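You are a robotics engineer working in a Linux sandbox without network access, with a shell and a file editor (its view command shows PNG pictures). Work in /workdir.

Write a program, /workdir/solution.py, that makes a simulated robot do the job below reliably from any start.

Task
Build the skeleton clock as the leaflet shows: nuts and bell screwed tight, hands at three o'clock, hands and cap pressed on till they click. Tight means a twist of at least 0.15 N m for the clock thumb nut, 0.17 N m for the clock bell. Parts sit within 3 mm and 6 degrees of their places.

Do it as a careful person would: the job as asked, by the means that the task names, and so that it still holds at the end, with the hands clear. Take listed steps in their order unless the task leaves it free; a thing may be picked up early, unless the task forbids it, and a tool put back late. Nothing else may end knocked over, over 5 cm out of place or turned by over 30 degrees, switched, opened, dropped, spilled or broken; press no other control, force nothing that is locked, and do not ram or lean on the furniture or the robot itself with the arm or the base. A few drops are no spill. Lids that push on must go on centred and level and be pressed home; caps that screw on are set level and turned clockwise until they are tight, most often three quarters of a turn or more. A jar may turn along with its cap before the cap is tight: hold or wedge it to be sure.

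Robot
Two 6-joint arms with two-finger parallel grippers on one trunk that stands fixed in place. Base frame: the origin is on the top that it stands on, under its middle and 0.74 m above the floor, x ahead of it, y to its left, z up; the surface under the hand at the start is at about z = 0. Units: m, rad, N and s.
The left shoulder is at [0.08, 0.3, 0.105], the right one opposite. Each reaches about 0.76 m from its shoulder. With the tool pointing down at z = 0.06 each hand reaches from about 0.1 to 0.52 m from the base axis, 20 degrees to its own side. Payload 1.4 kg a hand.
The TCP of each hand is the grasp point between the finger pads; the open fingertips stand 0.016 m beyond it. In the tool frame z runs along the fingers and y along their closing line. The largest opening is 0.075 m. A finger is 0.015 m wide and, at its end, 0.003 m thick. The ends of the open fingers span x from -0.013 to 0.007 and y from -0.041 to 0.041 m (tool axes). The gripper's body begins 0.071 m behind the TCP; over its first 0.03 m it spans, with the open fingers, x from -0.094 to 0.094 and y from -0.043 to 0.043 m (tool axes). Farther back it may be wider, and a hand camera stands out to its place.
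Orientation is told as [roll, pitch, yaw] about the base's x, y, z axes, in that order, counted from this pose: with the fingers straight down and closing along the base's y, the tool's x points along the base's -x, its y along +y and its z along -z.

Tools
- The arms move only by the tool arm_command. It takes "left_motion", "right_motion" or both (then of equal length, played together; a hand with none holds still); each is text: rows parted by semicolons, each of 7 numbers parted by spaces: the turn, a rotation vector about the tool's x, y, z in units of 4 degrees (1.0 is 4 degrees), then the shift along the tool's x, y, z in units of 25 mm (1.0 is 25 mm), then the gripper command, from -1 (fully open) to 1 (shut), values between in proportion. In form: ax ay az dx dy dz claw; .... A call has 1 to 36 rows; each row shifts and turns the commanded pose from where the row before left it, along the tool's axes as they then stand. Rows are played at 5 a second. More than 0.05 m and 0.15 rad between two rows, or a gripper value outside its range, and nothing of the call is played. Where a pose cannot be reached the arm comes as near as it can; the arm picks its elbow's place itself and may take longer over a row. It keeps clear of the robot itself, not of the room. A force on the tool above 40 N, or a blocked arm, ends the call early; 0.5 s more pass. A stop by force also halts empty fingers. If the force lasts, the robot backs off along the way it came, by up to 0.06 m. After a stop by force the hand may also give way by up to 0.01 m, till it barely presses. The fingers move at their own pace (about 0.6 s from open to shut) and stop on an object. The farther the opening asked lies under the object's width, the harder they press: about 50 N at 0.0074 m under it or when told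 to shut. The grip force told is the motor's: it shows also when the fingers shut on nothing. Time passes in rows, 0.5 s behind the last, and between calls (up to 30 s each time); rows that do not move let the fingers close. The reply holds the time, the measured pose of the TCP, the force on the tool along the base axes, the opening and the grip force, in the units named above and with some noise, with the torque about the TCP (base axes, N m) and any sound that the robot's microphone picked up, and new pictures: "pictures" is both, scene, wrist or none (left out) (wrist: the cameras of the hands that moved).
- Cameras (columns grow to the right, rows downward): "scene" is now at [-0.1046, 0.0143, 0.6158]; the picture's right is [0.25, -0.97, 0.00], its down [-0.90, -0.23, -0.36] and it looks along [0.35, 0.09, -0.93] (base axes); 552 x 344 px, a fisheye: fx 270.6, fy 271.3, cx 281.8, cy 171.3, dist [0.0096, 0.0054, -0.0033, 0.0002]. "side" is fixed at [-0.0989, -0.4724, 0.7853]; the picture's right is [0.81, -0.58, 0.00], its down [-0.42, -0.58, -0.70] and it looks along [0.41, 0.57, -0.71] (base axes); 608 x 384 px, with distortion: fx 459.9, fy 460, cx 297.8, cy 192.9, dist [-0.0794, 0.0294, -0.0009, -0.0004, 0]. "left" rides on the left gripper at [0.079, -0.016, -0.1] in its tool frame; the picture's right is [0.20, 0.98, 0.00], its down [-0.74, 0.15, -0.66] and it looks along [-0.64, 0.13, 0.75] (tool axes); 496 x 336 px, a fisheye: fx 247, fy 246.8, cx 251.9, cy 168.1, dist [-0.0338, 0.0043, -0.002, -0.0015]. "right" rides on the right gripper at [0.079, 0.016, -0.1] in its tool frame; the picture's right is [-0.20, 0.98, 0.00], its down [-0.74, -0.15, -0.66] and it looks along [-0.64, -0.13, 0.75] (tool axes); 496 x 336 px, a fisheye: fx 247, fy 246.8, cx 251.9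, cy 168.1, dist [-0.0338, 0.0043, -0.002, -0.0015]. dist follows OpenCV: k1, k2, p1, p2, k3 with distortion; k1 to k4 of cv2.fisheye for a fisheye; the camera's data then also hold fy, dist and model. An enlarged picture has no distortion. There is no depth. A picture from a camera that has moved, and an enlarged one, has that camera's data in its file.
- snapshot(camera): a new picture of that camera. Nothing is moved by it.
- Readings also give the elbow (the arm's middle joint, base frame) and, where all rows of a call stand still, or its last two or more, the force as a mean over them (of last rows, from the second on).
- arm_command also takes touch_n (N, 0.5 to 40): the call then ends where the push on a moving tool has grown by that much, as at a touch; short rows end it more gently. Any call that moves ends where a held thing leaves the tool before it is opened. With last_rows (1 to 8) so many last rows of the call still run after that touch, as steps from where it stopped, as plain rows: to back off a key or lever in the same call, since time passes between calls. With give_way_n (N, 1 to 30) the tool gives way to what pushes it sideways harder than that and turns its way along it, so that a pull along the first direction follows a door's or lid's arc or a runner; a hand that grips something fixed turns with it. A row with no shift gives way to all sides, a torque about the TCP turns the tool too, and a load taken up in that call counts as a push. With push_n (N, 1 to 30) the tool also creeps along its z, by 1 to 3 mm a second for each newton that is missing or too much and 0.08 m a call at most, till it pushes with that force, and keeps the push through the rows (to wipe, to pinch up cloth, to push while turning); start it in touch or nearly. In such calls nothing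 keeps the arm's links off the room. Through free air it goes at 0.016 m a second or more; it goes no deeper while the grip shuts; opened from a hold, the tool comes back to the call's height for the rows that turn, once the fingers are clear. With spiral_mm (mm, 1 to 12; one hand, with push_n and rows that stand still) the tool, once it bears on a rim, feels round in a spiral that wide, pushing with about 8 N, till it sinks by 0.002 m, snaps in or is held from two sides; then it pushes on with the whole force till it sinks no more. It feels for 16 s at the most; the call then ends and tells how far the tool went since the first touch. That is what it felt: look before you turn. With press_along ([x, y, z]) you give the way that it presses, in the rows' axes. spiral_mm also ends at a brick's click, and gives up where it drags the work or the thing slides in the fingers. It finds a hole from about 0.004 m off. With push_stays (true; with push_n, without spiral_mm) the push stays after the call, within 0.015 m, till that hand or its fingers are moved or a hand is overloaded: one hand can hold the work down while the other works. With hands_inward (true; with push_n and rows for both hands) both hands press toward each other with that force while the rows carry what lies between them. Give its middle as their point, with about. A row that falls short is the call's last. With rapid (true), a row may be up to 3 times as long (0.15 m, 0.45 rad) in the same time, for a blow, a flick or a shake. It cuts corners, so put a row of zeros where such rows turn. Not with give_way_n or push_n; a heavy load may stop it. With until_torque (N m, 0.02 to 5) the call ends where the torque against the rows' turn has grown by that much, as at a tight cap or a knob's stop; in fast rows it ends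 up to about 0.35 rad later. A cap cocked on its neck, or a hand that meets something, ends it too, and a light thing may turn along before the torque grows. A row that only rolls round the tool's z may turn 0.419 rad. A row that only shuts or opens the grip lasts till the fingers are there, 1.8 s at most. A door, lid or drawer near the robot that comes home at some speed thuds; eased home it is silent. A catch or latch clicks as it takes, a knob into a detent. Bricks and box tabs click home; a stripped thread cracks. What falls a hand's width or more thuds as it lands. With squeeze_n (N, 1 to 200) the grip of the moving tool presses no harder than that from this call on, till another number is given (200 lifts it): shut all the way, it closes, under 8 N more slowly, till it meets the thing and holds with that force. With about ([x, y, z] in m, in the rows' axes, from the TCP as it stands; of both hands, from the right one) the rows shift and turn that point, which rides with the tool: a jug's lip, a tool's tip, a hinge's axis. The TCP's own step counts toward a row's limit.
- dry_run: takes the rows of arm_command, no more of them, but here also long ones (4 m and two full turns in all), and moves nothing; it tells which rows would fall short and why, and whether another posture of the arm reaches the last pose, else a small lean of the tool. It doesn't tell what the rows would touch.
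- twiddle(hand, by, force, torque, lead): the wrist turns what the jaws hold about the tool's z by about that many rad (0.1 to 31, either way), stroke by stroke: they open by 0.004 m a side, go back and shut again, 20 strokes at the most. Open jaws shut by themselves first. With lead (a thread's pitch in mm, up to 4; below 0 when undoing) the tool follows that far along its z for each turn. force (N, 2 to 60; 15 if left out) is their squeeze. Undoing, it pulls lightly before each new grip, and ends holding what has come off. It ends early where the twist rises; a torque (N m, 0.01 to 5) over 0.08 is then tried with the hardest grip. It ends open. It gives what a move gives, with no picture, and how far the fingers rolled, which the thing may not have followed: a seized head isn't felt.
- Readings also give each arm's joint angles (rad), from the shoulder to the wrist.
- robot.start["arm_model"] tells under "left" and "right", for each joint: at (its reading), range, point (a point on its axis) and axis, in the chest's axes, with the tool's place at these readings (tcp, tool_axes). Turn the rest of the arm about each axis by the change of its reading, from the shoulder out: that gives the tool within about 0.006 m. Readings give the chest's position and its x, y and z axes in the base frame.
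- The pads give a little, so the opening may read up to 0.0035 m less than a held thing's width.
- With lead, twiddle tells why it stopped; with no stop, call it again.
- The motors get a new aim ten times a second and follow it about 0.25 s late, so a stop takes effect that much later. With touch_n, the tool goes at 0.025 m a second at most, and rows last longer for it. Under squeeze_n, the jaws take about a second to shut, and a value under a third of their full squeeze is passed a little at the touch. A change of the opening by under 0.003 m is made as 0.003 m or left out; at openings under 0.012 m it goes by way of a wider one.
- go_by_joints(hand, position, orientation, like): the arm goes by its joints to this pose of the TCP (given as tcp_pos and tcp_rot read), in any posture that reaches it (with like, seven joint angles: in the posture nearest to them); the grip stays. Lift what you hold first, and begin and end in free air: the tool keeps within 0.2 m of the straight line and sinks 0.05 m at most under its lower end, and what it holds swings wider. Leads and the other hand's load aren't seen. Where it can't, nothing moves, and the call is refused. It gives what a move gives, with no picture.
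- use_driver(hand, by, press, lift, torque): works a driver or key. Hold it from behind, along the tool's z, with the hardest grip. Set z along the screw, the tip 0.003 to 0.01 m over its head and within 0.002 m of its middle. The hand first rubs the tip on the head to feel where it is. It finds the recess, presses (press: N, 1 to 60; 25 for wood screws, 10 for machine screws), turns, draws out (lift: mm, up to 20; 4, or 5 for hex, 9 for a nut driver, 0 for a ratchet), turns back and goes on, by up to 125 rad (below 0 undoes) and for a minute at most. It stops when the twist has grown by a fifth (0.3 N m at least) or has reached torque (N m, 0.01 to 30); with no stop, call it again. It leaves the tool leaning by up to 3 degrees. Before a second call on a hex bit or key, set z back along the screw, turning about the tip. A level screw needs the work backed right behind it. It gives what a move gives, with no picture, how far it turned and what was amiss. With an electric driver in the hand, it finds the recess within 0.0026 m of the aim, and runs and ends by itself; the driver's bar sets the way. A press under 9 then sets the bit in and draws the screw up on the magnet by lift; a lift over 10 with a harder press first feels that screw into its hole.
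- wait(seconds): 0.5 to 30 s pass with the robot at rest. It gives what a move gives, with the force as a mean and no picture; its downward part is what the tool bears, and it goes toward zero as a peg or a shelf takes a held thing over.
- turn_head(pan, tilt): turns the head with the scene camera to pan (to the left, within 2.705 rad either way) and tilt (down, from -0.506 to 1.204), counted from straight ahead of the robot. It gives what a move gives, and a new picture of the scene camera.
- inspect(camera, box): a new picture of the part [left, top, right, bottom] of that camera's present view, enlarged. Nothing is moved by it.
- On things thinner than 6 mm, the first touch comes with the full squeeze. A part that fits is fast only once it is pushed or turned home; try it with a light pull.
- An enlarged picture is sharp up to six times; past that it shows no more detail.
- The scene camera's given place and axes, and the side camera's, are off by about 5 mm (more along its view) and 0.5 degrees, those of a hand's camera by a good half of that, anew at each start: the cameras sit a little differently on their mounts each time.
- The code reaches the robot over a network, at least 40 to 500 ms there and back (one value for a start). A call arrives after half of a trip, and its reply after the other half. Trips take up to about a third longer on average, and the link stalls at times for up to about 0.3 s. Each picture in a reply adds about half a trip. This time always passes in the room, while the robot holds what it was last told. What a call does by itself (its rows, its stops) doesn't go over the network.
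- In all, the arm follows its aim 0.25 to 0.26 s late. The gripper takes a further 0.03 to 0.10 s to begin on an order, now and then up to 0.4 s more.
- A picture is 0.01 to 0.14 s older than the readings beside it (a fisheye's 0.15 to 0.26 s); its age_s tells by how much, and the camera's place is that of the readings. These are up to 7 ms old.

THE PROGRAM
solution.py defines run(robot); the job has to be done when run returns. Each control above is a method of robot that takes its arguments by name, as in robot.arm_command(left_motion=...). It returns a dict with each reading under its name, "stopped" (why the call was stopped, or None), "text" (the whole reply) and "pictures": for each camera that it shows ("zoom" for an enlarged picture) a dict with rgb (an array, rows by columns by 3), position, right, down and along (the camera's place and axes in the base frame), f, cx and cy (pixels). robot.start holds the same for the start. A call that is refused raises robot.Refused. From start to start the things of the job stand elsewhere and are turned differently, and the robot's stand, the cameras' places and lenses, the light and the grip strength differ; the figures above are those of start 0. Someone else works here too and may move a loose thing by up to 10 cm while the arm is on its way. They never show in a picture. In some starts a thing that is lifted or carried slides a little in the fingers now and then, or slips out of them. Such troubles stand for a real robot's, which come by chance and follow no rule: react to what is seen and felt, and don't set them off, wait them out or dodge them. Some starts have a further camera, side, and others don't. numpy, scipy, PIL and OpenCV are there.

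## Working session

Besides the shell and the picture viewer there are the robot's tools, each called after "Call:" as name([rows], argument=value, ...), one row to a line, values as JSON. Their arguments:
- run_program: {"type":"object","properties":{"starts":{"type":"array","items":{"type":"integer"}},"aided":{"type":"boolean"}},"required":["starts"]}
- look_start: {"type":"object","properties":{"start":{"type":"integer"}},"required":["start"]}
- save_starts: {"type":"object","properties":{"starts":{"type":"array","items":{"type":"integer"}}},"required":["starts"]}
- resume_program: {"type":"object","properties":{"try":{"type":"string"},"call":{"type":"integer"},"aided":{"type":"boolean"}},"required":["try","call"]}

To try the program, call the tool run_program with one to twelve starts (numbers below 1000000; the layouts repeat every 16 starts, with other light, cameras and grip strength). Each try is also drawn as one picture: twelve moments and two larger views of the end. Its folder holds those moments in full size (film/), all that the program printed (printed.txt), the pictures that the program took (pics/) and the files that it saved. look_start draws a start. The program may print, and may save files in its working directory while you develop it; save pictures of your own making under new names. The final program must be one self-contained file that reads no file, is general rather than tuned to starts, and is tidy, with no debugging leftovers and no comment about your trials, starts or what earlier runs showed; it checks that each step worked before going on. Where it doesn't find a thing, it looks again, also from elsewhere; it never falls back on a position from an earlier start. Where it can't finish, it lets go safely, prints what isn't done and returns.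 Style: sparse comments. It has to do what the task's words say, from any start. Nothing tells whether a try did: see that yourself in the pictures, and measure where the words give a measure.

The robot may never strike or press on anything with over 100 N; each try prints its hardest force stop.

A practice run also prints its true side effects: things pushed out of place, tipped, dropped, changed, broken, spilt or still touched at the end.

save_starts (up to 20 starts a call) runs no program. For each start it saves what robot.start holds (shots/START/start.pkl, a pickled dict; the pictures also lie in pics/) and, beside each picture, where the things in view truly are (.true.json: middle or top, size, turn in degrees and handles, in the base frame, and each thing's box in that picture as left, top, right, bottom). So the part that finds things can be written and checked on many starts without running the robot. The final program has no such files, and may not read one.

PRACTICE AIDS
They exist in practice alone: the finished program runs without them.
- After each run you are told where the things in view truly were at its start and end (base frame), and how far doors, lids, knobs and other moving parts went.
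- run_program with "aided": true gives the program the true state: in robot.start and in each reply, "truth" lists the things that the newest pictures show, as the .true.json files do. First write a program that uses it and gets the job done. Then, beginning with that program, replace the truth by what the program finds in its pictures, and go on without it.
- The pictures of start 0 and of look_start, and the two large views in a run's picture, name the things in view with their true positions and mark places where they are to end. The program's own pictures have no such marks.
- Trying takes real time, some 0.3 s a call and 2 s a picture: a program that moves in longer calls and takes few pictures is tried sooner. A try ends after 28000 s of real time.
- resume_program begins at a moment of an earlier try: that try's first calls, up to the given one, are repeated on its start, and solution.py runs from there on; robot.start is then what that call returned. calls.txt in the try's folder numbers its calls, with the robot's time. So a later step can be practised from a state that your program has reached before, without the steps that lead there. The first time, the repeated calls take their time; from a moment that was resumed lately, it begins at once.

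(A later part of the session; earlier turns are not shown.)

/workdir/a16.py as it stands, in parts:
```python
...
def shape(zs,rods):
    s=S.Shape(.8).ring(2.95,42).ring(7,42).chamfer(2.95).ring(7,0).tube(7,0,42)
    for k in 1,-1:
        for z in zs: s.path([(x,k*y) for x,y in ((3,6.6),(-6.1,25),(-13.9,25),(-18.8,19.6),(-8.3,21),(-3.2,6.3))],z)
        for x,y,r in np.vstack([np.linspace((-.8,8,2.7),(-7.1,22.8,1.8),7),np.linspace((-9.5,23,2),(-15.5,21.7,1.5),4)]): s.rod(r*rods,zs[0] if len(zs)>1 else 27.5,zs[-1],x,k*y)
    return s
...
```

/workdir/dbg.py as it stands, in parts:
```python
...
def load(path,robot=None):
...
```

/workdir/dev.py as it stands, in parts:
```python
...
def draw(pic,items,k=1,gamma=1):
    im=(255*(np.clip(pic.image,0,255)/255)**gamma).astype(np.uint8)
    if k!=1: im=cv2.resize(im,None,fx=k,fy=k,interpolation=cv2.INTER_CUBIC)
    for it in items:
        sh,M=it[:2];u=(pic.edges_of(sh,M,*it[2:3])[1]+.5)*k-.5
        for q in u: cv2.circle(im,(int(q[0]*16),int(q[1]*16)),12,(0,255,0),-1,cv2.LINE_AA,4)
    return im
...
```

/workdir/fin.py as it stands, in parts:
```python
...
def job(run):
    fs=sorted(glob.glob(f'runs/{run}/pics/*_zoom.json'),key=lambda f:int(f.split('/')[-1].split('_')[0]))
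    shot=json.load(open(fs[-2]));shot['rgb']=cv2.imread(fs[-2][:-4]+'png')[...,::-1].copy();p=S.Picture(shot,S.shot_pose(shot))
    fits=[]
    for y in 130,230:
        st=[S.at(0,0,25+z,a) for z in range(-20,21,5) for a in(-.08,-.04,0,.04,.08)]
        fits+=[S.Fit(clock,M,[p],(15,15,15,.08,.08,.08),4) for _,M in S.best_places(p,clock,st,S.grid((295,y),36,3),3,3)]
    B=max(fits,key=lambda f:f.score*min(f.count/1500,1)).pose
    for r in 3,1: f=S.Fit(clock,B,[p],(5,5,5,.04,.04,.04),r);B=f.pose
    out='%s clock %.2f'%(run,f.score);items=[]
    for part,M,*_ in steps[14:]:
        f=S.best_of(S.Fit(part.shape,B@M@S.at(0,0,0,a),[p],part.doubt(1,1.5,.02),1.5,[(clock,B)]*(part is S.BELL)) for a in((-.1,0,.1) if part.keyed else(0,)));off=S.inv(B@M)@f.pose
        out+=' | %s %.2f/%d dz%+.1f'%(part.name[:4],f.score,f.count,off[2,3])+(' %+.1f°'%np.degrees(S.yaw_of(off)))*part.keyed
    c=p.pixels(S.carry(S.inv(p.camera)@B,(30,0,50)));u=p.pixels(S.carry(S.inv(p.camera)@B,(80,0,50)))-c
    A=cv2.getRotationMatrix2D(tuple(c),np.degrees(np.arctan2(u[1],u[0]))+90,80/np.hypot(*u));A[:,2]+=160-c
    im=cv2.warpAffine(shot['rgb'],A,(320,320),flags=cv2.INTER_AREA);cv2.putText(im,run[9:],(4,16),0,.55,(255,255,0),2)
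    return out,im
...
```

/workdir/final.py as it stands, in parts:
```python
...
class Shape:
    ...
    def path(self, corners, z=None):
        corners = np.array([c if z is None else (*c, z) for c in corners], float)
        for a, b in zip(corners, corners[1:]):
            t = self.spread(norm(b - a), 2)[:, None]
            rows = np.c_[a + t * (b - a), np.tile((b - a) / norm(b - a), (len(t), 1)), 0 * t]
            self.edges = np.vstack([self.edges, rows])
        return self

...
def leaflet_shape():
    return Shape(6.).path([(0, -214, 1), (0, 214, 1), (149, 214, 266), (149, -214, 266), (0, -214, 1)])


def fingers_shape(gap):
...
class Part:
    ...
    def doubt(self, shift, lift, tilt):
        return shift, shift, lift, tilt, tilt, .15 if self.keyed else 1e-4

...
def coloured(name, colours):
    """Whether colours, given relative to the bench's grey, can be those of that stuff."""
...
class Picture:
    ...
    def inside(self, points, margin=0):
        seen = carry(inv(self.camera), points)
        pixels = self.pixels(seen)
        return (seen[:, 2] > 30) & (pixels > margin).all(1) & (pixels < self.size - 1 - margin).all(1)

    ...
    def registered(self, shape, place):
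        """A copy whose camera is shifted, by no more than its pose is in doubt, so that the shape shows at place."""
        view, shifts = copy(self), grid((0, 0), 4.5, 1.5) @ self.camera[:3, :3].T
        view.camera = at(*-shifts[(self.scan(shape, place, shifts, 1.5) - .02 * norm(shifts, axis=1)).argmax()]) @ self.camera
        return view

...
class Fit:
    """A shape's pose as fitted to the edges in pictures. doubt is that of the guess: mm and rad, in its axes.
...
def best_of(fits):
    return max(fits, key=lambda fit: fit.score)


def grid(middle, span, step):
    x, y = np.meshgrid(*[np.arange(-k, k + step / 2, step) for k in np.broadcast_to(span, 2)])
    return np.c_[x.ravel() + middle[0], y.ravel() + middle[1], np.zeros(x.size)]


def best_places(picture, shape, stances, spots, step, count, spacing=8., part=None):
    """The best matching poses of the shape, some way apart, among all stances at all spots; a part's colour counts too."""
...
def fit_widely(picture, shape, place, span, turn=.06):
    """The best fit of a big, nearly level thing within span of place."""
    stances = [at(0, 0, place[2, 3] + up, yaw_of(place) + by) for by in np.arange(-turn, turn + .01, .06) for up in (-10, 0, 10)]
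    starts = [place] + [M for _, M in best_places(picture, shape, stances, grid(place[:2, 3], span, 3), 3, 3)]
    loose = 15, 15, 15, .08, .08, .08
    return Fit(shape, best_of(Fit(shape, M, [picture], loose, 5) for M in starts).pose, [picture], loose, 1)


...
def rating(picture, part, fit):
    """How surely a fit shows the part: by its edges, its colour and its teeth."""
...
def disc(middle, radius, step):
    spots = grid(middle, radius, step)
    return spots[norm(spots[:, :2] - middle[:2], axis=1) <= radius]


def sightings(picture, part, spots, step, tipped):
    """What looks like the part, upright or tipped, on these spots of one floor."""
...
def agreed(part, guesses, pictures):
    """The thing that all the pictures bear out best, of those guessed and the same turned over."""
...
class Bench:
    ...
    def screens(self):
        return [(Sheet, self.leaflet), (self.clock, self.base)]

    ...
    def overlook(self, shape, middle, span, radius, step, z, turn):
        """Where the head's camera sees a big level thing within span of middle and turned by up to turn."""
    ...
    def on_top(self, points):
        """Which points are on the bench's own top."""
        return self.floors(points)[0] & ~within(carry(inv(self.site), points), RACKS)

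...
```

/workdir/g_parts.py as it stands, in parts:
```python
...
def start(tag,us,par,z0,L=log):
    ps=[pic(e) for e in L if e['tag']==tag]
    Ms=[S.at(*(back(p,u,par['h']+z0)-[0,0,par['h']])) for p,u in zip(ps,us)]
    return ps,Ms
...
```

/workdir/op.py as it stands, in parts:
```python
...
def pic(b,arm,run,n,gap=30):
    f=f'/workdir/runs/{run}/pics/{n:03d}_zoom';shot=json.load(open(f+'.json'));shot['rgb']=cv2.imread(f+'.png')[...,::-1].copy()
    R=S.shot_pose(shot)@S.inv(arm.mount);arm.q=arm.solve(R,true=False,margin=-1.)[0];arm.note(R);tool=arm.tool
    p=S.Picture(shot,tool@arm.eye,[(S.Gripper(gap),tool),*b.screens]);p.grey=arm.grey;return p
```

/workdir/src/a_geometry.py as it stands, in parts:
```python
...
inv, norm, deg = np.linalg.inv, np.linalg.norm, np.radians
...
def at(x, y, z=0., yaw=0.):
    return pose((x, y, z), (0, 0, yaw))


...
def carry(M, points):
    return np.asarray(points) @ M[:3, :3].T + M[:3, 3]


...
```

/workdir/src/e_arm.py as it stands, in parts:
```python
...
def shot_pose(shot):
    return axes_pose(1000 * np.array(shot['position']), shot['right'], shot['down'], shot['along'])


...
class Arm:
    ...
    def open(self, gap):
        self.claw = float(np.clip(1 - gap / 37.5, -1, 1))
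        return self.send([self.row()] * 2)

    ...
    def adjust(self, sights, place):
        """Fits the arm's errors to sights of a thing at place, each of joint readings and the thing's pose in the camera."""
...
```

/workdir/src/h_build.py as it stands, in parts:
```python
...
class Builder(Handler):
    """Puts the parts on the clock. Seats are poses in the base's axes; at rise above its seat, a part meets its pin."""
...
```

```bash
cd /workdir && cat op.py; cat > w1.py <<'EOF'
import glob,json,numpy as np,cv2,sys,os
run=sys.argv[1];P=np.array(eval(sys.argv[2]))/1000;first=int(sys.argv[3]);out=[];names=[]
for f in sorted(glob.glob(f'runs/{run}/pics/*_zoom.json'),key=lambda f:int(os.path.basename(f).split('_')[0])):
    n=int(os.path.basename(f).split('_')[0])
    if n<first: continue
    j=json.load(open(f));d=P-j['position'];z=d@j['along']
    if z<.03: continue
    u,v=j['cx']+j['f']*(d@j['right'])/z,j['cy']+j['f']*(d@j['down'])/z
    im=cv2.imread(f[:-4]+'png');h,w=im.shape[:2]
    if 15<u<w-15 and 15<v<h-15:
        r=j['f']*.05/z
        M=np.array([[100/r,0,100-u*100/r],[0,100/r,100-v*100/r]])
        c=cv2.warpAffine(im,M,(200,200),flags=cv2.INTER_AREA);cv2.putText(c,f'{n} {z*1000:.0f} {j["f"]/z/1000:.1f}',(2,12),0,.45,(0,255,0));out.append(c);names.append(n)
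print(names)
while len(out)%7: out.append(0*out[0])
cv2.imwrite('v/a.png',np.vstack([np.hstack(out[i:i+7]) for i in range(0,min(len(out),42),7)]))
EOF
python w1.py 053_start1022 "(288,228,25)" 380; awk '{print $1,$2,$4}' runs/053_start1022/calls.txt | sed -n '395,440p' | tr '\n' ';'
```

```text
"""offline pictures from a run's pics folder: op.pic(b,arm,run,n,gap)"""
import json,cv2,numpy as np,dev,dbg,glob
S=dev.load();S.st=S.dbg=lambda *a,**k:None
def ck(run,k='00'): return dbg.load(sorted(glob.glob(f'/workdir/runs/{run}/ck_{k}_*'))[0])
def pic(b,arm,run,n,gap=30):
    f=f'/workdir/runs/{run}/pics/{n:03d}_zoom';shot=json.load(open(f+'.json'));shot['rgb']=cv2.imread(f+'.png')[...,::-1].copy()
    R=S.shot_pose(shot)@S.inv(arm.mount);arm.q=arm.solve(R,true=False,margin=-1.)[0];arm.note(R);tool=arm.tool
    p=S.Picture(shot,tool@arm.eye,[(S.Gripper(gap),tool),*b.screens]);p.grey=arm.grey;return p
[458, 477, 480, 490, 493, 496, 499, 502, 505, 521, 534, 546, 701, 710, 723, 729, 738, 807, 810, 813, 966, 969, 972]
395 690.5 arm_command;396 691.9 arm_command;397 692.1 inspect;398 693.8 arm_command;399 695.5 arm_command;400 695.8 inspect;401 697.3 arm_command;402 698.9 arm_command;403 700.6 arm_command;404 700.9 inspect;405 701.4 dry_run;406 704.5 arm_command;407 706.8 wait;408 708.1 arm_command;409 709.9 arm_command;410 710.2 dry_run;411 714.6 arm_command;412 714.8 inspect;413 718.6 dry_run;414 720.9 arm_command;415 721.2 inspect;416 726.5 dry_run;417 728.8 arm_command;418 729.1 inspect;419 734.4 dry_run;420 736.8 arm_command;421 737.0 inspect;422 742.6 dry_run;423 745.0 arm_command;424 745.2 inspect;425 750.3 dry_run;426 752.7 arm_command;427 752.9 inspect;428 756.6 dry_run;429 758.9 arm_command;430 759.2 inspect;431 763.7 dry_run;432 766.1 arm_command;433 766.3 inspect;434 771.4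 dry_run;435 773.8 arm_command;436 774.0 inspect;437 777.1 dry_run;438 779.5 arm_command;439 779.7 inspect;440 781.4 dry_run;
```

View /workdir/v/a.png

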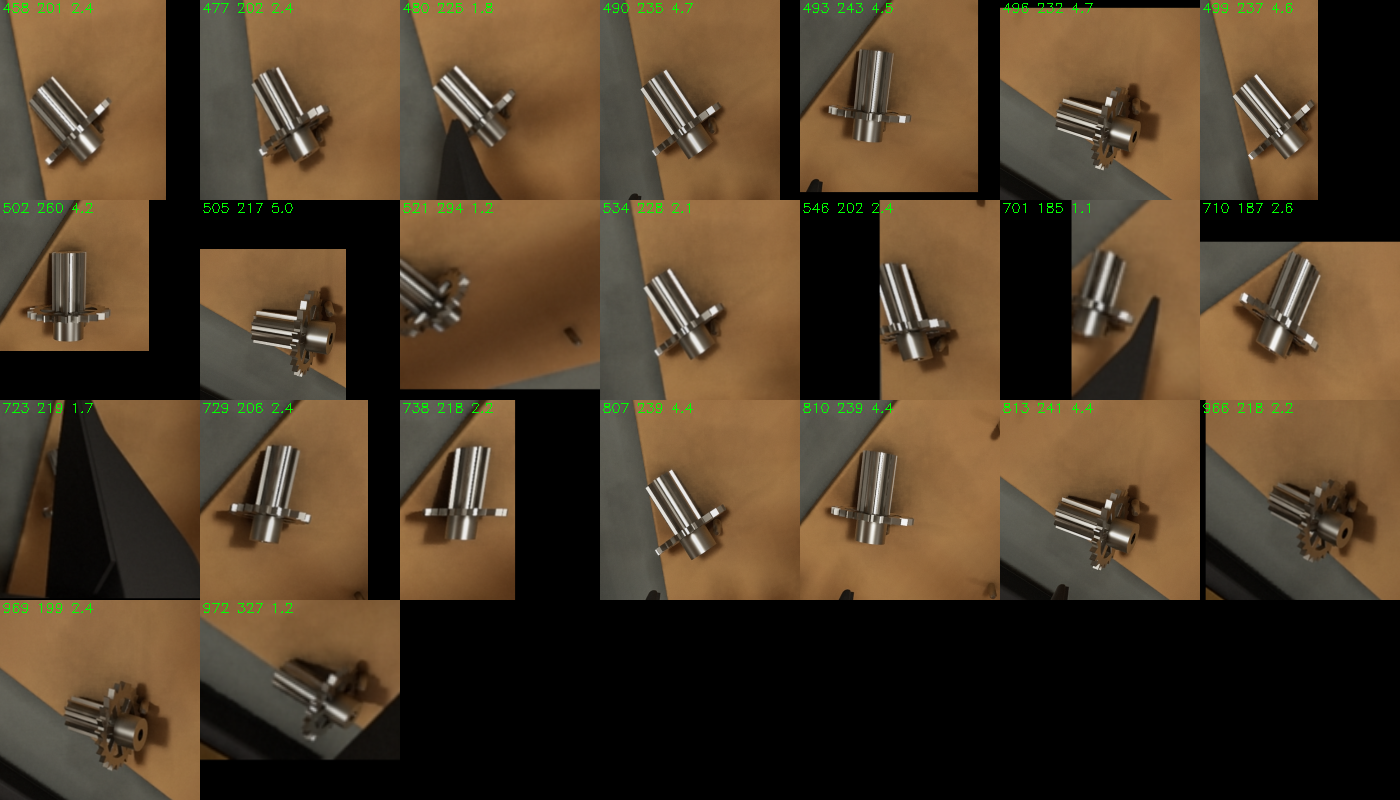

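Call:
save_starts(starts=[1022])

```text
shots/1022: start.pkl, pics/000_scene.true.json, pics/000_right.true.json, pics/000_left.true.json, pics/000_side.true.json
```

```bash
cd /workdir && cat src/e_arm.py; cat sim.py | head -40; awk '{print $1,$4}' runs/053_start1022/calls.txt | sed -n '1,75p' | tr '\n' ';'
```

```text
# ---------------------------------------------------------------- arms

STRETCHED = .68  # The elbow is kept bent, since a straight arm cannot reckon forces.


def shot_pose(shot):
    return axes_pose(1000 * np.array(shot['position']), shot['right'], shot['down'], shot['along'])


def enlarge(robot, camera, lens, spot, radius):
    """An enlarged shot of a ball around spot, which is given in the fisheye camera's axes."""
    off = np.hypot(spot[0], spot[1]) + 1e-9
    angle = np.arctan2(off, spot[2])
    angle *= 1 + sum(k * angle ** (2 * i + 2) for i, k in enumerate(lens['dist']))
    middle = np.array([lens['cx'], lens['cy']]) + lens['f'] * angle * spot[:2] / off
    size = np.array(lens['rgb'].shape[1::-1])
    half = int(np.clip(lens['f'] * np.arctan2(radius, norm(spot)), size[0] / 12, size[1] / 2))
    x, y = (int(k) for k in np.clip(middle, half, size - half))
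    return robot.inspect(camera=camera, box=[x - half, y - half, x + half, y + half])['pictures']['zoom']


def between(a, b):
    """Joint readings on the way from a to b."""
    return list(np.linspace(a, b, int(abs(a - b).max() / .05) + 2)[1:])


class Arm:
    """One arm with its hand camera. Poses are true ones: the readings, corrected by what the camera has shown."""
    JOINTS = [0, 1, 3, 4, 5, 6]
    HAND = np.array([(-87, -58, -99, 3, 57, -46), (-78, -37, -250, -11, 27, -90), (58, -27, -133, 89, -16, -114), (-26, -20, -35, 0, 20, -2)])
    LAG = np.array([2, 2, 2, .008, .008, .012])
    DOUBT = np.r_[.025, .02, .03, .05, .05, .03, .005, .015, .02, .01, 3, 3, 5, .006, .006, .006, 14, 14, 5]

    def __init__(self, robot, side):
        self.robot, self.side = robot, side
        start = robot.start
        model, chest = start['arm_model'][side], 1000 * np.array(start['chest position'])
        self.zero, self.limits, points, axes = (np.array(model[k])[self.JOINTS] for k in ('at', 'range', 'point', 'axis'))
        self.limits[2, 0] = STRETCHED
        self.points, self.axes = 1000 * points + chest, axes / norm(axes, axis=1)[:, None]
        self.rest = axes_pose(1000 * np.array(model['tcp']) + chest, *model['tool_axes'])
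        self.errors = np.zeros(len(self.DOUBT))
        self.claw, self.grey, self.clicked, self.fingertips = -1., None, False, (-1., None)
        self.take(start)
        self.aim, self.trail = self.reading, [self.q]
        self.lens = start['pictures'][side]
        self.mount = inv(self.reading) @ shot_pose(self.lens)

    def take(self, reply):
        def get(name):
            return np.array(reply[f'{self.side}_{name}'])

        roll, pitch, yaw = get('tcp_rot')
        self.q, self.gap, self.torque = get('joint angles')[self.JOINTS], 1000 * float(get('finger_gap')), get('wrist_torque')
        self.reply, self.force = reply, np.array(reply.get(f'{self.side}_mean force', get('contact_force')))  #DBG
        self.clicked |= any(sound in str(reply.get('heard')) for sound in ('snap', 'click'))
        self.note(at(*1000 * get('tcp_pos'), yaw) @ pose(turn=(0, pitch, 0)) @ pose(turn=(roll, 0, 0)) @ DOWN)
        return reply

    def note(self, reading):
        self.reading = reading
        self.q = self.solve(reading, self.q, true=False, margin=-1.)[0]

    def chain(self, q):
        M, points, axes = np.eye(4), np.zeros((6, 3)), np.zeros((6, 3))
        for i, angle in enumerate(q - self.zero):
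            points[i], axes[i] = M[:3, :3] @ self.points[i] + M[:3, 3], M[:3, :3] @ self.axes[i]
            joint = pose(turn=self.axes[i] * angle)
            joint[:3, 3] = self.points[i] - joint[:3, :3] @ self.points[i]
            M = M @ joint
        return M @ self.rest, points, axes

    def true_chain(self, q):
        """The chain with the joints' offsets, their sag under the hand's weight and the shift of the arm's foot."""
        M, points, axes = self.chain(q)
        lever = (M[:3, 3] + 3 * points[5]) / 4 - points[1:5]
        load = (axes[1:5, 1] * lever[:, 0] - axes[1:5, 0] * lever[:, 1]) / 300
        M, points, axes = self.chain(q + self.errors[:6] + np.r_[0, self.errors[6:10] * load, 0])
        return at(*self.errors[16:]) @ M, points + self.errors[16:], axes

    def solve(self, goal, q=None, true=True, margin=.04, stiff=200.):
        """The joint readings that come nearest to goal and the miss; stiff weighs a radian in mm."""
        low, high = self.limits[:, 0] + margin, self.limits[:, 1] - margin
        if q is None:
            bearing, sense = self.bearing(goal[:3, 3]), np.sign(self.axes[0, 2])
            q = np.array([sense * bearing, .4, 1.3, 1.2, np.pi / 2, -sense * wrap(heading_of(goal) - bearing)])
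        q = np.clip(q, low, high)
        for _ in range(30):
            M, points, axes = self.true_chain(q) if true else self.chain(q)
            miss = np.r_[goal[:3, 3] - M[:3, 3], stiff * turn_of(goal @ inv(M))]
            slopes = np.vstack([np.cross(axes, M[:3, 3] - points).T, stiff * axes.T])
            pull = slopes.T @ miss
            slopes[:, (q <= low) & (pull < 0) | (q >= high) & (pull > 0)] = 0
            change = np.linalg.solve(slopes.T @ slopes + 4 * np.eye(6), slopes.T @ miss)
            q = np.clip(q + change / max(1, abs(change).max() / .4), low, high)
            if abs(change).max() < 5e-5:
                break
        return q, norm(miss)

    @property
    def foot(self):
        return self.points[0, :2] + self.errors[16:18]

    def bearing(self, point):
        return np.arctan2(*(point[:2] - self.foot)[::-1])

    def radius(self, point):
        return norm(point[:2] - self.foot)

    @property
    def tool(self):
        return self.true_chain(self.q)[0]

    @property
    def eye(self):
        """The camera's pose in tool axes."""
        return self.mount @ pose(self.errors[10:13], self.errors[13:16])

    def look(self, point, radius, screens=()):
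        spot = carry(inv(self.tool @ self.eye), point)
        shot = enlarge(self.robot, self.side, self.lens, spot, radius)
        self.note(shot_pose(shot) @ inv(self.mount))
        tool = self.tool
        picture = Picture(shot, tool @ self.eye, [(Gripper(self.gap), tool), *screens])
        if self.grey is not None:
            picture.grey = self.grey
        return picture

    def row(self, step=np.eye(4)):
        return ' '.join(f'{k:.4f}' for k in np.r_[turn_of(step) / deg(4), step[:3, 3] / 25, self.claw])

    def send(self, rows, **options):
        """Plays the rows; gives the reason if they were stopped."""
        for i in range(0, len(rows), 36):
            motion = {f'{self.side}_motion': '; '.join(rows[i:i + 36])}
            try:
                reply = self.take(self.robot.arm_command(**motion, **options))
            except self.robot.Refused as refusal:
                raise Trouble(f'a move was refused: {refusal}')
            stopped = reply['stopped'] or 'out of reach' in reply['text'] and 'a pose is out of reach'
            if stopped:
                if 'left the tool' in stopped:
                    self.take(self.robot.wait(seconds=1.5))
                self.aim = self.reading
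                return stopped
        return None

    def rows(self, poses, pace, swing=.13):
        steps = [inv(A) @ B for A, B in zip(poses, poses[1:])]
        costs = np.cumsum([0] + [max(norm(s[:3, 3]) / pace, norm(turn_of(s)) / swing, 1e-6) for s in steps])
        rows, last = [], poses[0]
        for cost in np.linspace(0, costs[-1], int(np.ceil(costs[-1])) + 1)[1:]:
            i = min(np.searchsorted(costs, cost), len(steps)) - 1
            share = (cost - costs[i]) / (costs[i + 1] - costs[i])
            now = poses[i] @ pose(share * steps[i][:3, 3], share * turn_of(steps[i]))
            rows.append(self.row(inv(last) @ now))
            last = now
        return rows

    def follow(self, *legs, pace=40., fine=True, **options):
        """Goes through each leg's joint readings; a fine move keeps the motors' aim as far ahead as it now is."""
        first = last = self.reading if fine else self.aim
        rows = []
        for leg in filter(len, legs):
            poses = [last] + [self.chain(q)[0] for q in leg]
            rows += self.rows(poses, pace) + [self.row()]
            last = poses[-1]
        self.aim = self.aim @ inv(first) @ last
        return self.send(rows + [self.row()] * (1 if pace < 20 else 4), **options)

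    def move(self, *goals, **options):
        """Straight on through the goals."""
        path = [self.q]
        for goal in goals:
            q, miss = self.solve(goal, path[-1], margin=.005)
            if miss > 2:
                raise Trouble('a pose is out of reach')
            path.append(q)
        return self.follow(path[1:], **options)

    def approach(self, goal):
        """Comes down to goal with every joint moving one set way, so that their friction always leaves the same error."""
        q, miss = self.solve(goal, self.q, margin=.005)
        if miss > 2:
            raise Trouble('a pose is out of reach')
        self.follow([np.clip(q + (.02, -.022, -.028, .025, .028, .035), *self.limits.T)], [q], pace=5)

    def settle(self, goal, within=.7, tries=3):
        for _ in range(tries):
            miss = twist(inv(self.tool) @ goal)
            if norm(miss[:3]) < within and norm(miss[3:]) < within / 100:
                break
            self.move(goal, pace=15)

    def feel(self, goal, force=8., within=1.2, early=2.5):
        """Goes slowly to goal, unless something is in the way; gives the way that is left.
        A stop more than early before the goal may be the joints' friction, so it goes on once with more force."""
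        way = goal[:3, 3] - self.tool[:3, 3]
        left, stalls, harder = norm(way), 0, 1.
        way = way / left
        while left > within and stalls < 2:
            stopped = self.move(goal, pace=5, touch_n=force * harder)
            before, left = left, (goal[:3, 3] - self.tool[:3, 3]) @ way
            if stopped and left > max(early, before - 3) and harder == 1:
                harder = 1.8
            else:
                stalls += (1 + bool(stopped)) * (left > before - .8)
        return left

    def relax(self):
        """Takes the strain out of the arm."""
        if norm((self.aim - self.reading)[:3, 3]) > 1.5:
            rows, self.aim = self.rows([self.aim, self.reading], 40), self.reading
            self.send(rows)

    def hang_free(self):
        """Corrects the reckoned aim by the reading, from which it cannot be far in free air."""
        lag = np.clip(twist(inv(self.reading) @ self.aim), -self.LAG, self.LAG)
        self.aim = self.reading @ pose(lag[:3], lag[3:])

    def lift(self, by, pace):
        self.follow(self.column(self.tool, self.q, carry(self.tool, TIP * UP)[2] + by)[1:], pace=pace)

    def column(self, start, q, height):
        """Joint readings on the way straight up from start, leaning only where the arm has to."""
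        path = [q]
        rise = height - carry(start, (0, 0, TIP))[2]
        for by in np.linspace(0, rise, int(max(rise, 0) / 15) + 2)[1:] if rise > 1 else ():
            path.append(self.solve(raised(start, by), path[-1], stiff=15.)[0])
        return path

    def route(self, q, goal, rise, drop, tuck=None, swing=1.2):
        """From q up till the fingertips are at rise, across and down from drop. If asked, the hand goes across
        drawn in to the radius tuck, and is drawn in no more than swing toward the other arm."""
        up, down = self.column(self.true_chain(q)[0], q, rise), self.column(goal, self.solve(goal)[0], drop)[::-1]
        stops = [up[-1], down[0]]
        if tuck:
            inward = -np.sign(self.foot[1])
            ways = [inward * min(inward * self.bearing(self.chain(q)[0][:3, 3]), swing) for q in stops]
            stops[1:1] = [self.solve(self.posture(way, tuck, max(rise, drop)), stiff=15.)[0] for way in ways]
        return up[1:], sum(map(between, stops, stops[1:]), []), down[1:]

    def ways_out(self, room):
        """Ways to begin a move: at once, by going back along the last one, or by edging toward more room."""
        yield []
        last = np.argmin([norm(q - self.q) for q in self.trail])
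        yield between(self.q, self.trail[last]) + self.trail[:last][::-1]
        path = [self.q]
        while len(path) < 15 and room(path[-1]) < 25:
            path.append(max(np.clip(path[-1] + .04 * np.vstack([np.eye(6), -np.eye(6)]), *self.limits.T), key=room))
        if len(path) > 1:
            yield path[1:]

    def elbow_room(self, q, cloud=np.zeros((0, 3))):
        """How far the hand keeps from the robot's body, and the wrist from the head's mast and the cloud."""
        tool, points, axes = self.chain(q)
        foot = points[0] * (1, 1, 0)
        rods = ((60 * UP, (-130, 0, 480), 36), (34 * UP, 35 * UP, 62), (foot, foot + 60 * UP, 47), (foot + (0, -79, 36), foot + (0, 79, 36), 47),
                (points[1] - 25 * axes[1], points[1] + 25 * axes[1], 39), (points[1], points[2], 53))
        lines = np.vstack([np.linspace(a, b, 12) for a, b, _ in rods])
        near = (carry(inv(tool), lines) * (1, np.sign(foot[1]), 1))[:, None]
        hand = norm(np.maximum(np.maximum(self.HAND[:, :3] - near, near - self.HAND[:, 3:]), 0), axis=2).min(1)
        wrist = np.array([points[3], points[4], points[4] + 60 * axes[4]])
        return min((hand - np.repeat([rod[2] for rod in rods], 12)).min(), cdist(wrist, lines[:12]).min() - 62,
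                   cdist(wrist + self.errors[16:], cloud[cloud[:, 2] > 60]).min(initial=99) - 42)

    def allows(self, path):
        """Whether the robot says that it would follow these joint readings."""
        poses = [self.aim] + [self.chain(q)[0] for q in path[::-(len(path) // 30 + 1)][::-1]]
        rows = '; '.join(self.row(inv(A) @ B) for A, B in zip(poses, poses[1:]))
        try:
            return 'every row is in reach' in self.robot.dry_run(**{f'{self.side}_motion': rows})['text']
        except self.robot.Refused:
            return False

    def posture(self, bearing, radius, height):
        return tool_at(carry(at(*self.foot, height, bearing), (radius, 0, 0)), bearing)

    def ease(self, cloud, *goals):
        """How comfortably the arm goes through the goals; below zero, it can't."""
        q, ease = None, 1.
        for goal in goals:
            if goal[2, 2] > -.4 or self.radius(goal[:3, 3]) > 740:
                return -1.
            q, miss = self.solve(goal, q, margin=.07)
            if miss > .3:
                return -1.
            slack = np.minimum(q - self.limits[:, 0], self.limits[:, 1] - q).min()
            ease = min(ease, slack / .3, self.elbow_room(q, cloud) / 25, 2 - 1.8 * abs(q[4] - np.pi / 2))
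        return ease

    def open(self, gap):
        self.claw = float(np.clip(1 - gap / 37.5, -1, 1))
        return self.send([self.row()] * 2)

    def shut(self, squeeze=200):
        self.claw = 1.
        return self.send([self.row()] * 3, squeeze_n=squeeze)

    def see_fingers(self):
        """Finds the middle between the open fingertips in the camera's axes."""
        self.take(self.robot.wait(seconds=1))
        self.mount = inv(self.reading) @ shot_pose(self.robot.snapshot(camera=self.side)['pictures'][self.side])
        picture, shape = self.look(carry(self.tool, (6, 0, 5)), 56), fingers_shape(self.gap)
        picture.camera, picture.screens = self.mount, []
        starts = best_places(picture, shape, [at(0, 0, z) for z in range(-10, 11, 2)], grid((0, 0), 10, .75), .75, 6, 2)
        fit = best_of(Fit(shape, M, [picture], (4, 4, 4, .005, .005, .005), 1) for _, M in starts)
        if fit.score > self.fingertips[0]:
            self.fingertips = fit.score, carry(inv(self.mount) @ fit.pose, (0, 0, TIP))

    def adjust(self, sights, place):
        """Fits the arm's errors to sights of a thing at place, each of joint readings and the thing's pose in the camera."""
        def misses(x):
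            self.errors = x * self.DOUBT
            rows = [x, (carry(self.eye, self.fingertips[1]) - TIP * UP) / .25]
            for q, seen in sights:
                rows.append(twist(inv(self.true_chain(q)[0]) @ place @ inv(self.eye @ seen)) / (.6, .6, .6, .003, .003, .003))
            return np.concatenate(rows)

        x = least_squares(misses, self.errors / self.DOUBT, loss='soft_l1', f_scale=3, max_nfev=25).x
        return np.sqrt(np.mean(misses(x)[len(x):] ** 2))


"""offline planning with a stub robot"""
import dev,dbg,glob,numpy as np,time
S=dev.load();S.st=S.dbg=lambda *a,**k:None
def follow(self,*legs,**k):
    path=[q for leg in legs for q in leg]
    if path: self.q=path[-1];self.reading=self.aim=self.chain(self.q)[0]
S.Arm.follow=follow;S.Arm.allows=lambda self,path:min(map(self.elbow_room,path))>0;S.Arm.look=lambda self,*a:self.tool@self.eye
def ck(run,k='00'): return dbg.load(sorted(glob.glob(f'/workdir/runs/{run}/ck_{k}_*'))[0])
import io,contextlib,sys
def stub():
    A,B=S.Arm,S.Builder
    A.send=lambda self,*a,**k:None
    def op(self,gap): self.gap=gap;self.claw=1-gap/37.5
    A.open=op
    def shut(self,*a): self.gap=self.want-1
    A.shut=shut
    pick=B.pick
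    def pk(self,arm,thing,grip): arm.want=grip.waist.width;return pick(self,arm,thing,grip)
    B.pick=pk
    B.locate=lambda *a:True;B.check_hold=lambda *a:None;B.is_bare=lambda *a:True
    def examine(self,thing,arm=None):
        if thing in self.things and S.tilt_of(thing.place)<.5: thing.place=thing.part.standing(S.level(thing.place))
        return thing
    B.examine=examine
    B.gauge=lambda self,arm,part,seat,rise:(self.base@seat,S.inv(self.base@seat)@arm.tool@self.hold)
    def seated(self,arm,part,seat,rise):
        n=len(list(self.viewpoints(arm,(self.base@seat)[:3,3])))
        if n<2: print('FEW VIEWS',n)
        return S.Thing(part,self.base@seat),seat
    B.seated=seated
    def screw(self,arm,thing):
        for w in thing.part.waists:
            h=self.sweep(arm,w,thing.place[:3,3]);print('sweep',len(h))
            arm.open(w.width+13);self.go(arm,S.at(*thing.place[:3,3]+36*S.UP)@w.grasp(np.median(h)+.1,.1))
        return True
    B.screw=screw
    press=B.press
    def pr(self,arm,thing): press(self,arm,thing);return True
    B.press=pr
def play(run,fix=None,k='00'):
1 turn_head;2 inspect;3 turn_head;4 inspect;5 dry_run;6 arm_command;7 wait;8 snapshot;9 inspect;10 dry_run;11 arm_command;12 inspect;13 dry_run;14 arm_command;15 inspect;16 dry_run;17 arm_command;18 inspect;19 dry_run;20 arm_command;21 inspect;22 dry_run;23 arm_command;24 inspect;25 dry_run;26 arm_command;27 inspect;28 dry_run;29 arm_command;30 inspect;31 dry_run;32 arm_command;33 inspect;34 dry_run;35 arm_command;36 inspect;37 dry_run;38 arm_command;39 inspect;40 dry_run;41 arm_command;42 inspect;43 dry_run;44 arm_command;45 inspect;46 dry_run;47 arm_command;48 inspect;49 dry_run;50 arm_command;51 inspect;52 dry_run;53 arm_command;54 inspect;55 dry_run;56 arm_command;57 inspect;58 dry_run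;59 arm_command;60 inspect;61 dry_run;62 arm_command;63 inspect;64 dry_run;65 arm_command;66 inspect;67 dry_run;68 arm_command;69 inspect;70 dry_run;71 arm_command;72 inspect;73 dry_run;74 arm_command;75 inspect;
```

```bash
cd /workdir && export OMP_NUM_THREADS=1 OPENBLAS_NUM_THREADS=1 && cat > recal.py <<'EOF'
"""rebuild the left arm's calibration of a tidy run from its pictures"""
import op,json,cv2,pickle,numpy as np,types,sys,glob,os
S=op.S
def shot(run,n,k='zoom'):
    f=f'/workdir/runs/{run}/pics/{n:03d}_{k}';s=json.load(open(f+'.json'));s['rgb']=cv2.imread(f+'.png')[...,::-1].copy();return s
def make(run,start):
    cache=f'/workdir/v/recal_{run}.pkl'
    R=types.SimpleNamespace(start=pickle.load(open(f'/workdir/shots/{start}/start.pkl','rb')))
    b=S.Builder(R);arm=b.left
    if os.path.exists(cache):
        b.base,b.leaflet,arm.errors,arm.mount,arm.grey=pickle.load(open(cache,'rb'));b.site=b.base;return b
    it=iter((2,4,9))
    S.enlarge=lambda *a:shot(run,next(it))
    R.turn_head=lambda **k:{'pictures':{'scene':shot(run,1,'scene')}}
    b.base=b.site=b.overlook(b.clock,(320,150,25),(90,170),260,5,S.DECK,.42)
    b.leaflet=b.overlook(S.leaflet_shape(),S.carry(b.base,(250,0,100)),(70,160),330,8,0,.14)
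    p=op.pic(b,arm,run,9,75);p.camera,p.screens=arm.mount,[];shape=S.fingers_shape(75)
    starts=S.best_places(p,shape,[S.at(0,0,z) for z in range(-10,11,2)],S.grid((0,0),10,.75),.75,6,2)
    fit=S.best_of(S.Fit(shape,M,[p],(4,4,4,.005,.005,.005),1) for _,M in starts)
    arm.fingertips=fit.score,S.carry(S.inv(arm.mount)@fit.pose,(0,0,S.TIP));sights=[]
    for n in range(12,37,3):
        p=op.pic(b,arm,run,n,75);p.screens=p.screens[:1]
        fit=S.fit_widely(p,b.clock,b.base,54 if len(sights)<3 else 12)
        if fit.score>.5: sights.append((arm.q,S.inv(p.camera)@fit.pose));sp=arm.adjust(sights,b.base);print(n,round(fit.score,2),round(sp,2))
    colours=[]
    for n in range(45,140,3):
        try: p=op.pic(b,arm,run,n,75)
        except FileNotFoundError: continue
        ray=p.camera[:3,:3]@np.r_[(p.size/2-p.middle)/p.f,1];spot=p.camera[:3,3]+ray*(15-p.camera[2,3])/ray[2]
        pts=S.disc(spot,100,8);colours+=list(p.colours(pts)[b.on_top(pts)&p.inside(pts)])
    arm.grey=np.median(colours,0)
    pickle.dump((b.base,b.leaflet,arm.errors,arm.mount,arm.grey),open(cache,'wb'));return b
if __name__=='__main__':
    b=make(sys.argv[1],sys.argv[2]);print(b.base,b.left.errors,b.left.grey)
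EOF
python recal.py 053_start1022 1022
cat > w2.py <<'EOF'
import recal,op,numpy as np,dev,cv2
S=op.S;run='053_start1022';b=recal.make(run,1022);part=S.ESCAPE;T=np.array([288,228,25.])
out=[]
for ns in (490,493,496),(499,502,505),(807,810,813):
    ps=[op.pic(b,b.left,run,n,24) for n in ns]
    spots=S.disc(T,20,1.5)
    gs=[s for p in ps[:2] for t in (False,True) for s in S.sightings(p,part,spots,1.5,t)[:3]]
    for g in gs: print('  guess',g.middle,g.place[:3,2],round(g.score,2))
    if not gs: continue
    a=S.agreed(part,gs,ps);print(ns,a.middle,a.place[:3,2],a.score)
    for p in ps:
        v=p.registered(part.rough,a.place);f=S.Fit(part.shape,a.place,[v],part.doubt(1,1,.025),1)
        col=np.median(v.colours(S.carry(f.pose,part.patch)),0)/v.grey
        print('    ',round(f.score,2),round(f.weakest,2),f.count,round(S.rating(v,part,f),2),col,S.coloured('steel',col))
        out.append(cv2.resize(dev.draw(v,[(part.shape,f.pose)])[...,::-1],(450,450)))
cv2.imwrite('v/a.png',np.vstack([np.hstack(out[i:i+3]) for i in range(0,len(out),3)]))
EOF
python w2.py
```

```text
overlook 0.85 [299.6  76.2  27.4] -0.41
overlook 0.72 [536.5  65.9  -1.9] -1.73
overlook 0.85 [299.6  76.2  27.4] -0.41
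overlook 0.72 [536.5  65.9  -1.9] -1.73Traceback (most recent call last):
  File "/workdir/recal.py", line 34, in <module>
    b=make(sys.argv[1],sys.argv[2]);print(b.base,b.left.errors,b.left.grey)
  File "/workdir/recal.py", line 17, in make
    p=op.pic(b,arm,run,9,75);p.camera,p.screens=arm.mount,[];shape=S.fingers_shape(75)
  File "/workdir/op.py", line 6, in pic
    f=f'/workdir/runs/{run}/pics/{n:03d}_zoom';shot=json.load(open(f+'.json'));shot['rgb']=cv2.imread(f+'.png')[...,::-1].copy()
                                                              ~~~~^^^^^^^^^^^
FileNotFoundError: [Errno 2] No such file or directory: '/workdir/runs/053_start1022/pics/009_zoom.json'
Traceback (most recent call last):
  File "/workdir/w2.py", line 2, in <module>
    S=op.S;run='053_start1022';b=recal.make(run,1022);part=S.ESCAPE;T=np.array([288,228,25.])
                                 ~~~~~~~~~~^^^^^^^^^^
  File "/workdir/recal.py", line 17, in make
    p=op.pic(b,arm,run,9,75);p.camera,p.screens=arm.mount,[];shape=S.fingers_shape(75)
  File "/workdir/op.py", line 6, in pic
    f=f'/workdir/runs/{run}/pics/{n:03d}_zoom';shot=json.load(open(f+'.json'));shot['rgb']=cv2.imread(f+'.png')[...,::-1].copy()
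                                                              ~~~~^^^^^^^^^^^
FileNotFoundError: [Errno 2] No such file or directory: '/workdir/runs/053_start1022/pics/009_zoom.json'
```

View /workdir/v/a.png

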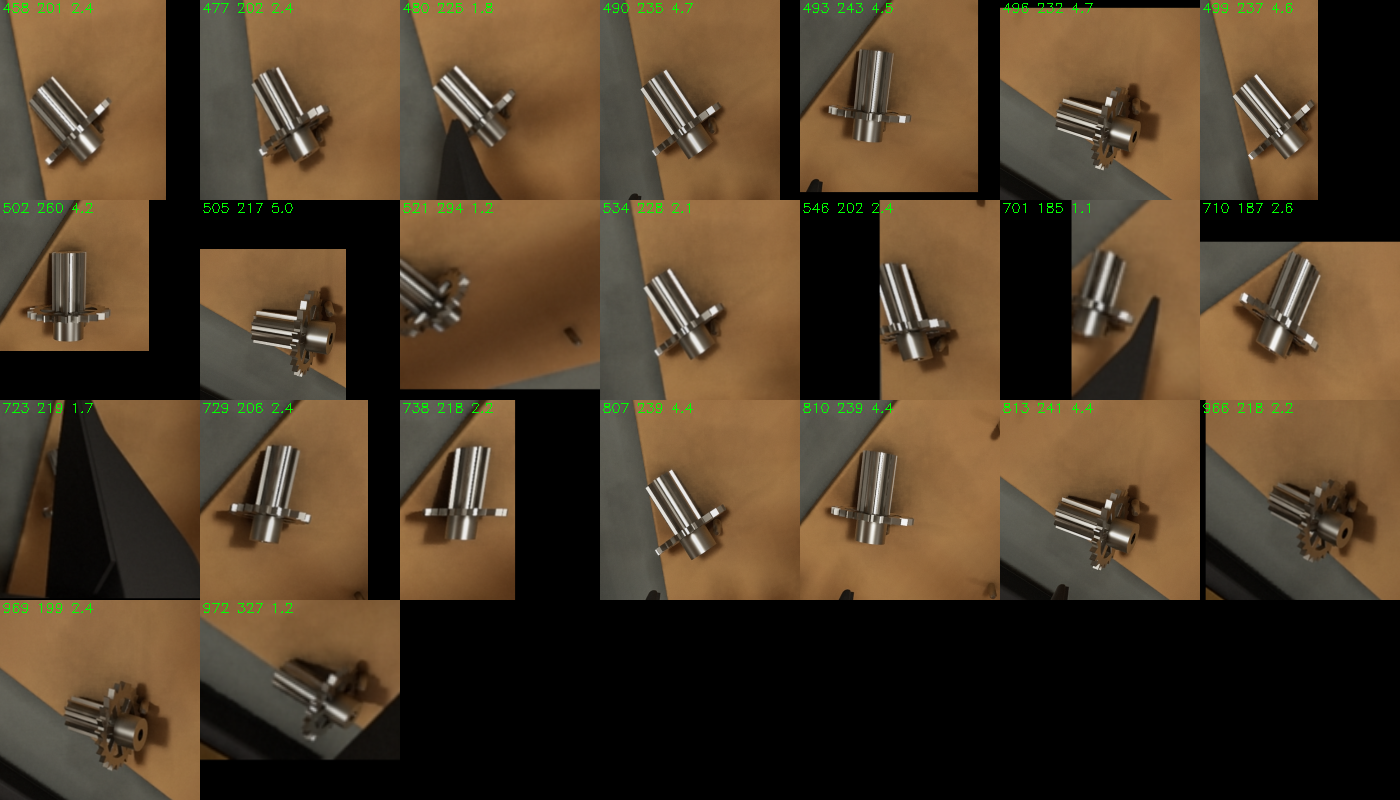

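```bash
cd /workdir && ls runs/053_start1022/pics | grep png | sort -n | head -60 | tr '\n' ' '; ls runs/053_start1022/pics | grep png | sort -n | tail -5 | tr '\n' ' '
```

```text
000_left.png 000_right.png 000_scene.png 000_side.png 001_scene.png 002_zoom.png 003_scene.png 004_zoom.png 009_left.png 010_zoom.png 013_zoom.png 017_zoom.png 021_zoom.png 024_zoom.png 028_zoom.png 032_zoom.png 036_zoom.png 040_zoom.png 044_zoom.png 047_zoom.png 051_zoom.png 055_zoom.png 059_zoom.png 063_zoom.png 066_zoom.png 070_zoom.png 073_zoom.png 077_zoom.png 080_zoom.png 084_zoom.png 087_zoom.png 091_zoom.png 094_zoom.png 098_zoom.png 101_zoom.png 105_zoom.png 108_zoom.png 112_zoom.png 115_zoom.png 119_zoom.png 122_zoom.png 125_zoom.png 129_zoom.png 132_zoom.png 136_zoom.png 139_zoom.png 143_zoom.png 146_zoom.png 149_zoom.png 153_zoom.png 156_zoom.png 159_zoom.png 163_scene.png 164_zoom.png 167_zoom.png 172_right.png 173_zoom.png 176_zoom.png 180_zoom.png 183_zoom.png 1060_zoom.png 1065_zoom.png 1068_zoom.png 1071_zoom.png 1074_zoom.png 
```

```bash
cd /workdir && export OMP_NUM_THREADS=1 OPENBLAS_NUM_THREADS=1 && python - <<'EOF'
s=open('recal.py').read()
s=s.replace("    it=iter((2,4,9))\n","    ns=sorted(int(os.path.basename(f).split('_')[0]) for f in glob.glob(f'/workdir/runs/{run}/pics/*_zoom.png'));it=iter(ns)\n")
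s=s.replace("op.pic(b,arm,run,9,75)","op.pic(b,arm,run,ns[2],75)").replace("for n in range(12,37,3):","for n in ns[3:12]:").replace("for n in range(45,140,3):","for n in ns[14:40]:")
open('recal.py','w').write(s)
EOF
python recal.py 053_start1022 1022 && python w2.py
```

```text
overlook 0.85 [299.6  76.2  27.4] -0.41
overlook 0.72 [536.5  65.9  -1.9] -1.73
13 0.87 0.05
17 0.86 0.39
21 0.84 0.45
24 0.85 0.51
28 0.86 0.63
32 0.87 0.66
36 0.86 0.68
40 0.88 0.8
44 0.85 0.8
[[  1.     0.01   0.   299.62]
 [ -0.01   1.     0.    76.25]
 [  0.     0.     1.    25.  ]
 [  0.     0.     0.     1.  ]] [ 0.01 -0.01  0.01  0.06  0.02  0.04  0.    0.01  0.02  0.    1.14  2.64 -4.24 -0.   -0.    0.   24.29 -2.56 -1.32] [75.47 74.03 66.57]
  guess [294.03 223.8   24.93] [0.76 0.49 0.42] 0.46
(490, 493, 496) [294.41 224.42  23.05] [0.77 0.48 0.41] 0.5124406090451045
     0.51 0.25 277 0.39 [0.99 0.75 0.61] True
     0.68 0.33 161 0.43 [1.18 1.07 1.02] True
     0.71 0.57 225 0.57 [1.09 0.89 0.59] True
  guess [301.45 213.67  21.2 ] [-0.4   0.88 -0.26] 0.53
  guess [297.57 222.    22.93] [0.82 0.45 0.36] 0.45
(499, 502, 505) [298.46 224.4   19.46] [0.81 0.45 0.38] 0.40684892213337376
     0.53 0.42 145 0.43 [0.97 0.81 0.74] True
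     0.51 0.38 187 0.44 [1.3  0.96 0.8 ] True
     0.73 0.55 226 0.37 [1.04 0.76 0.53] False
```

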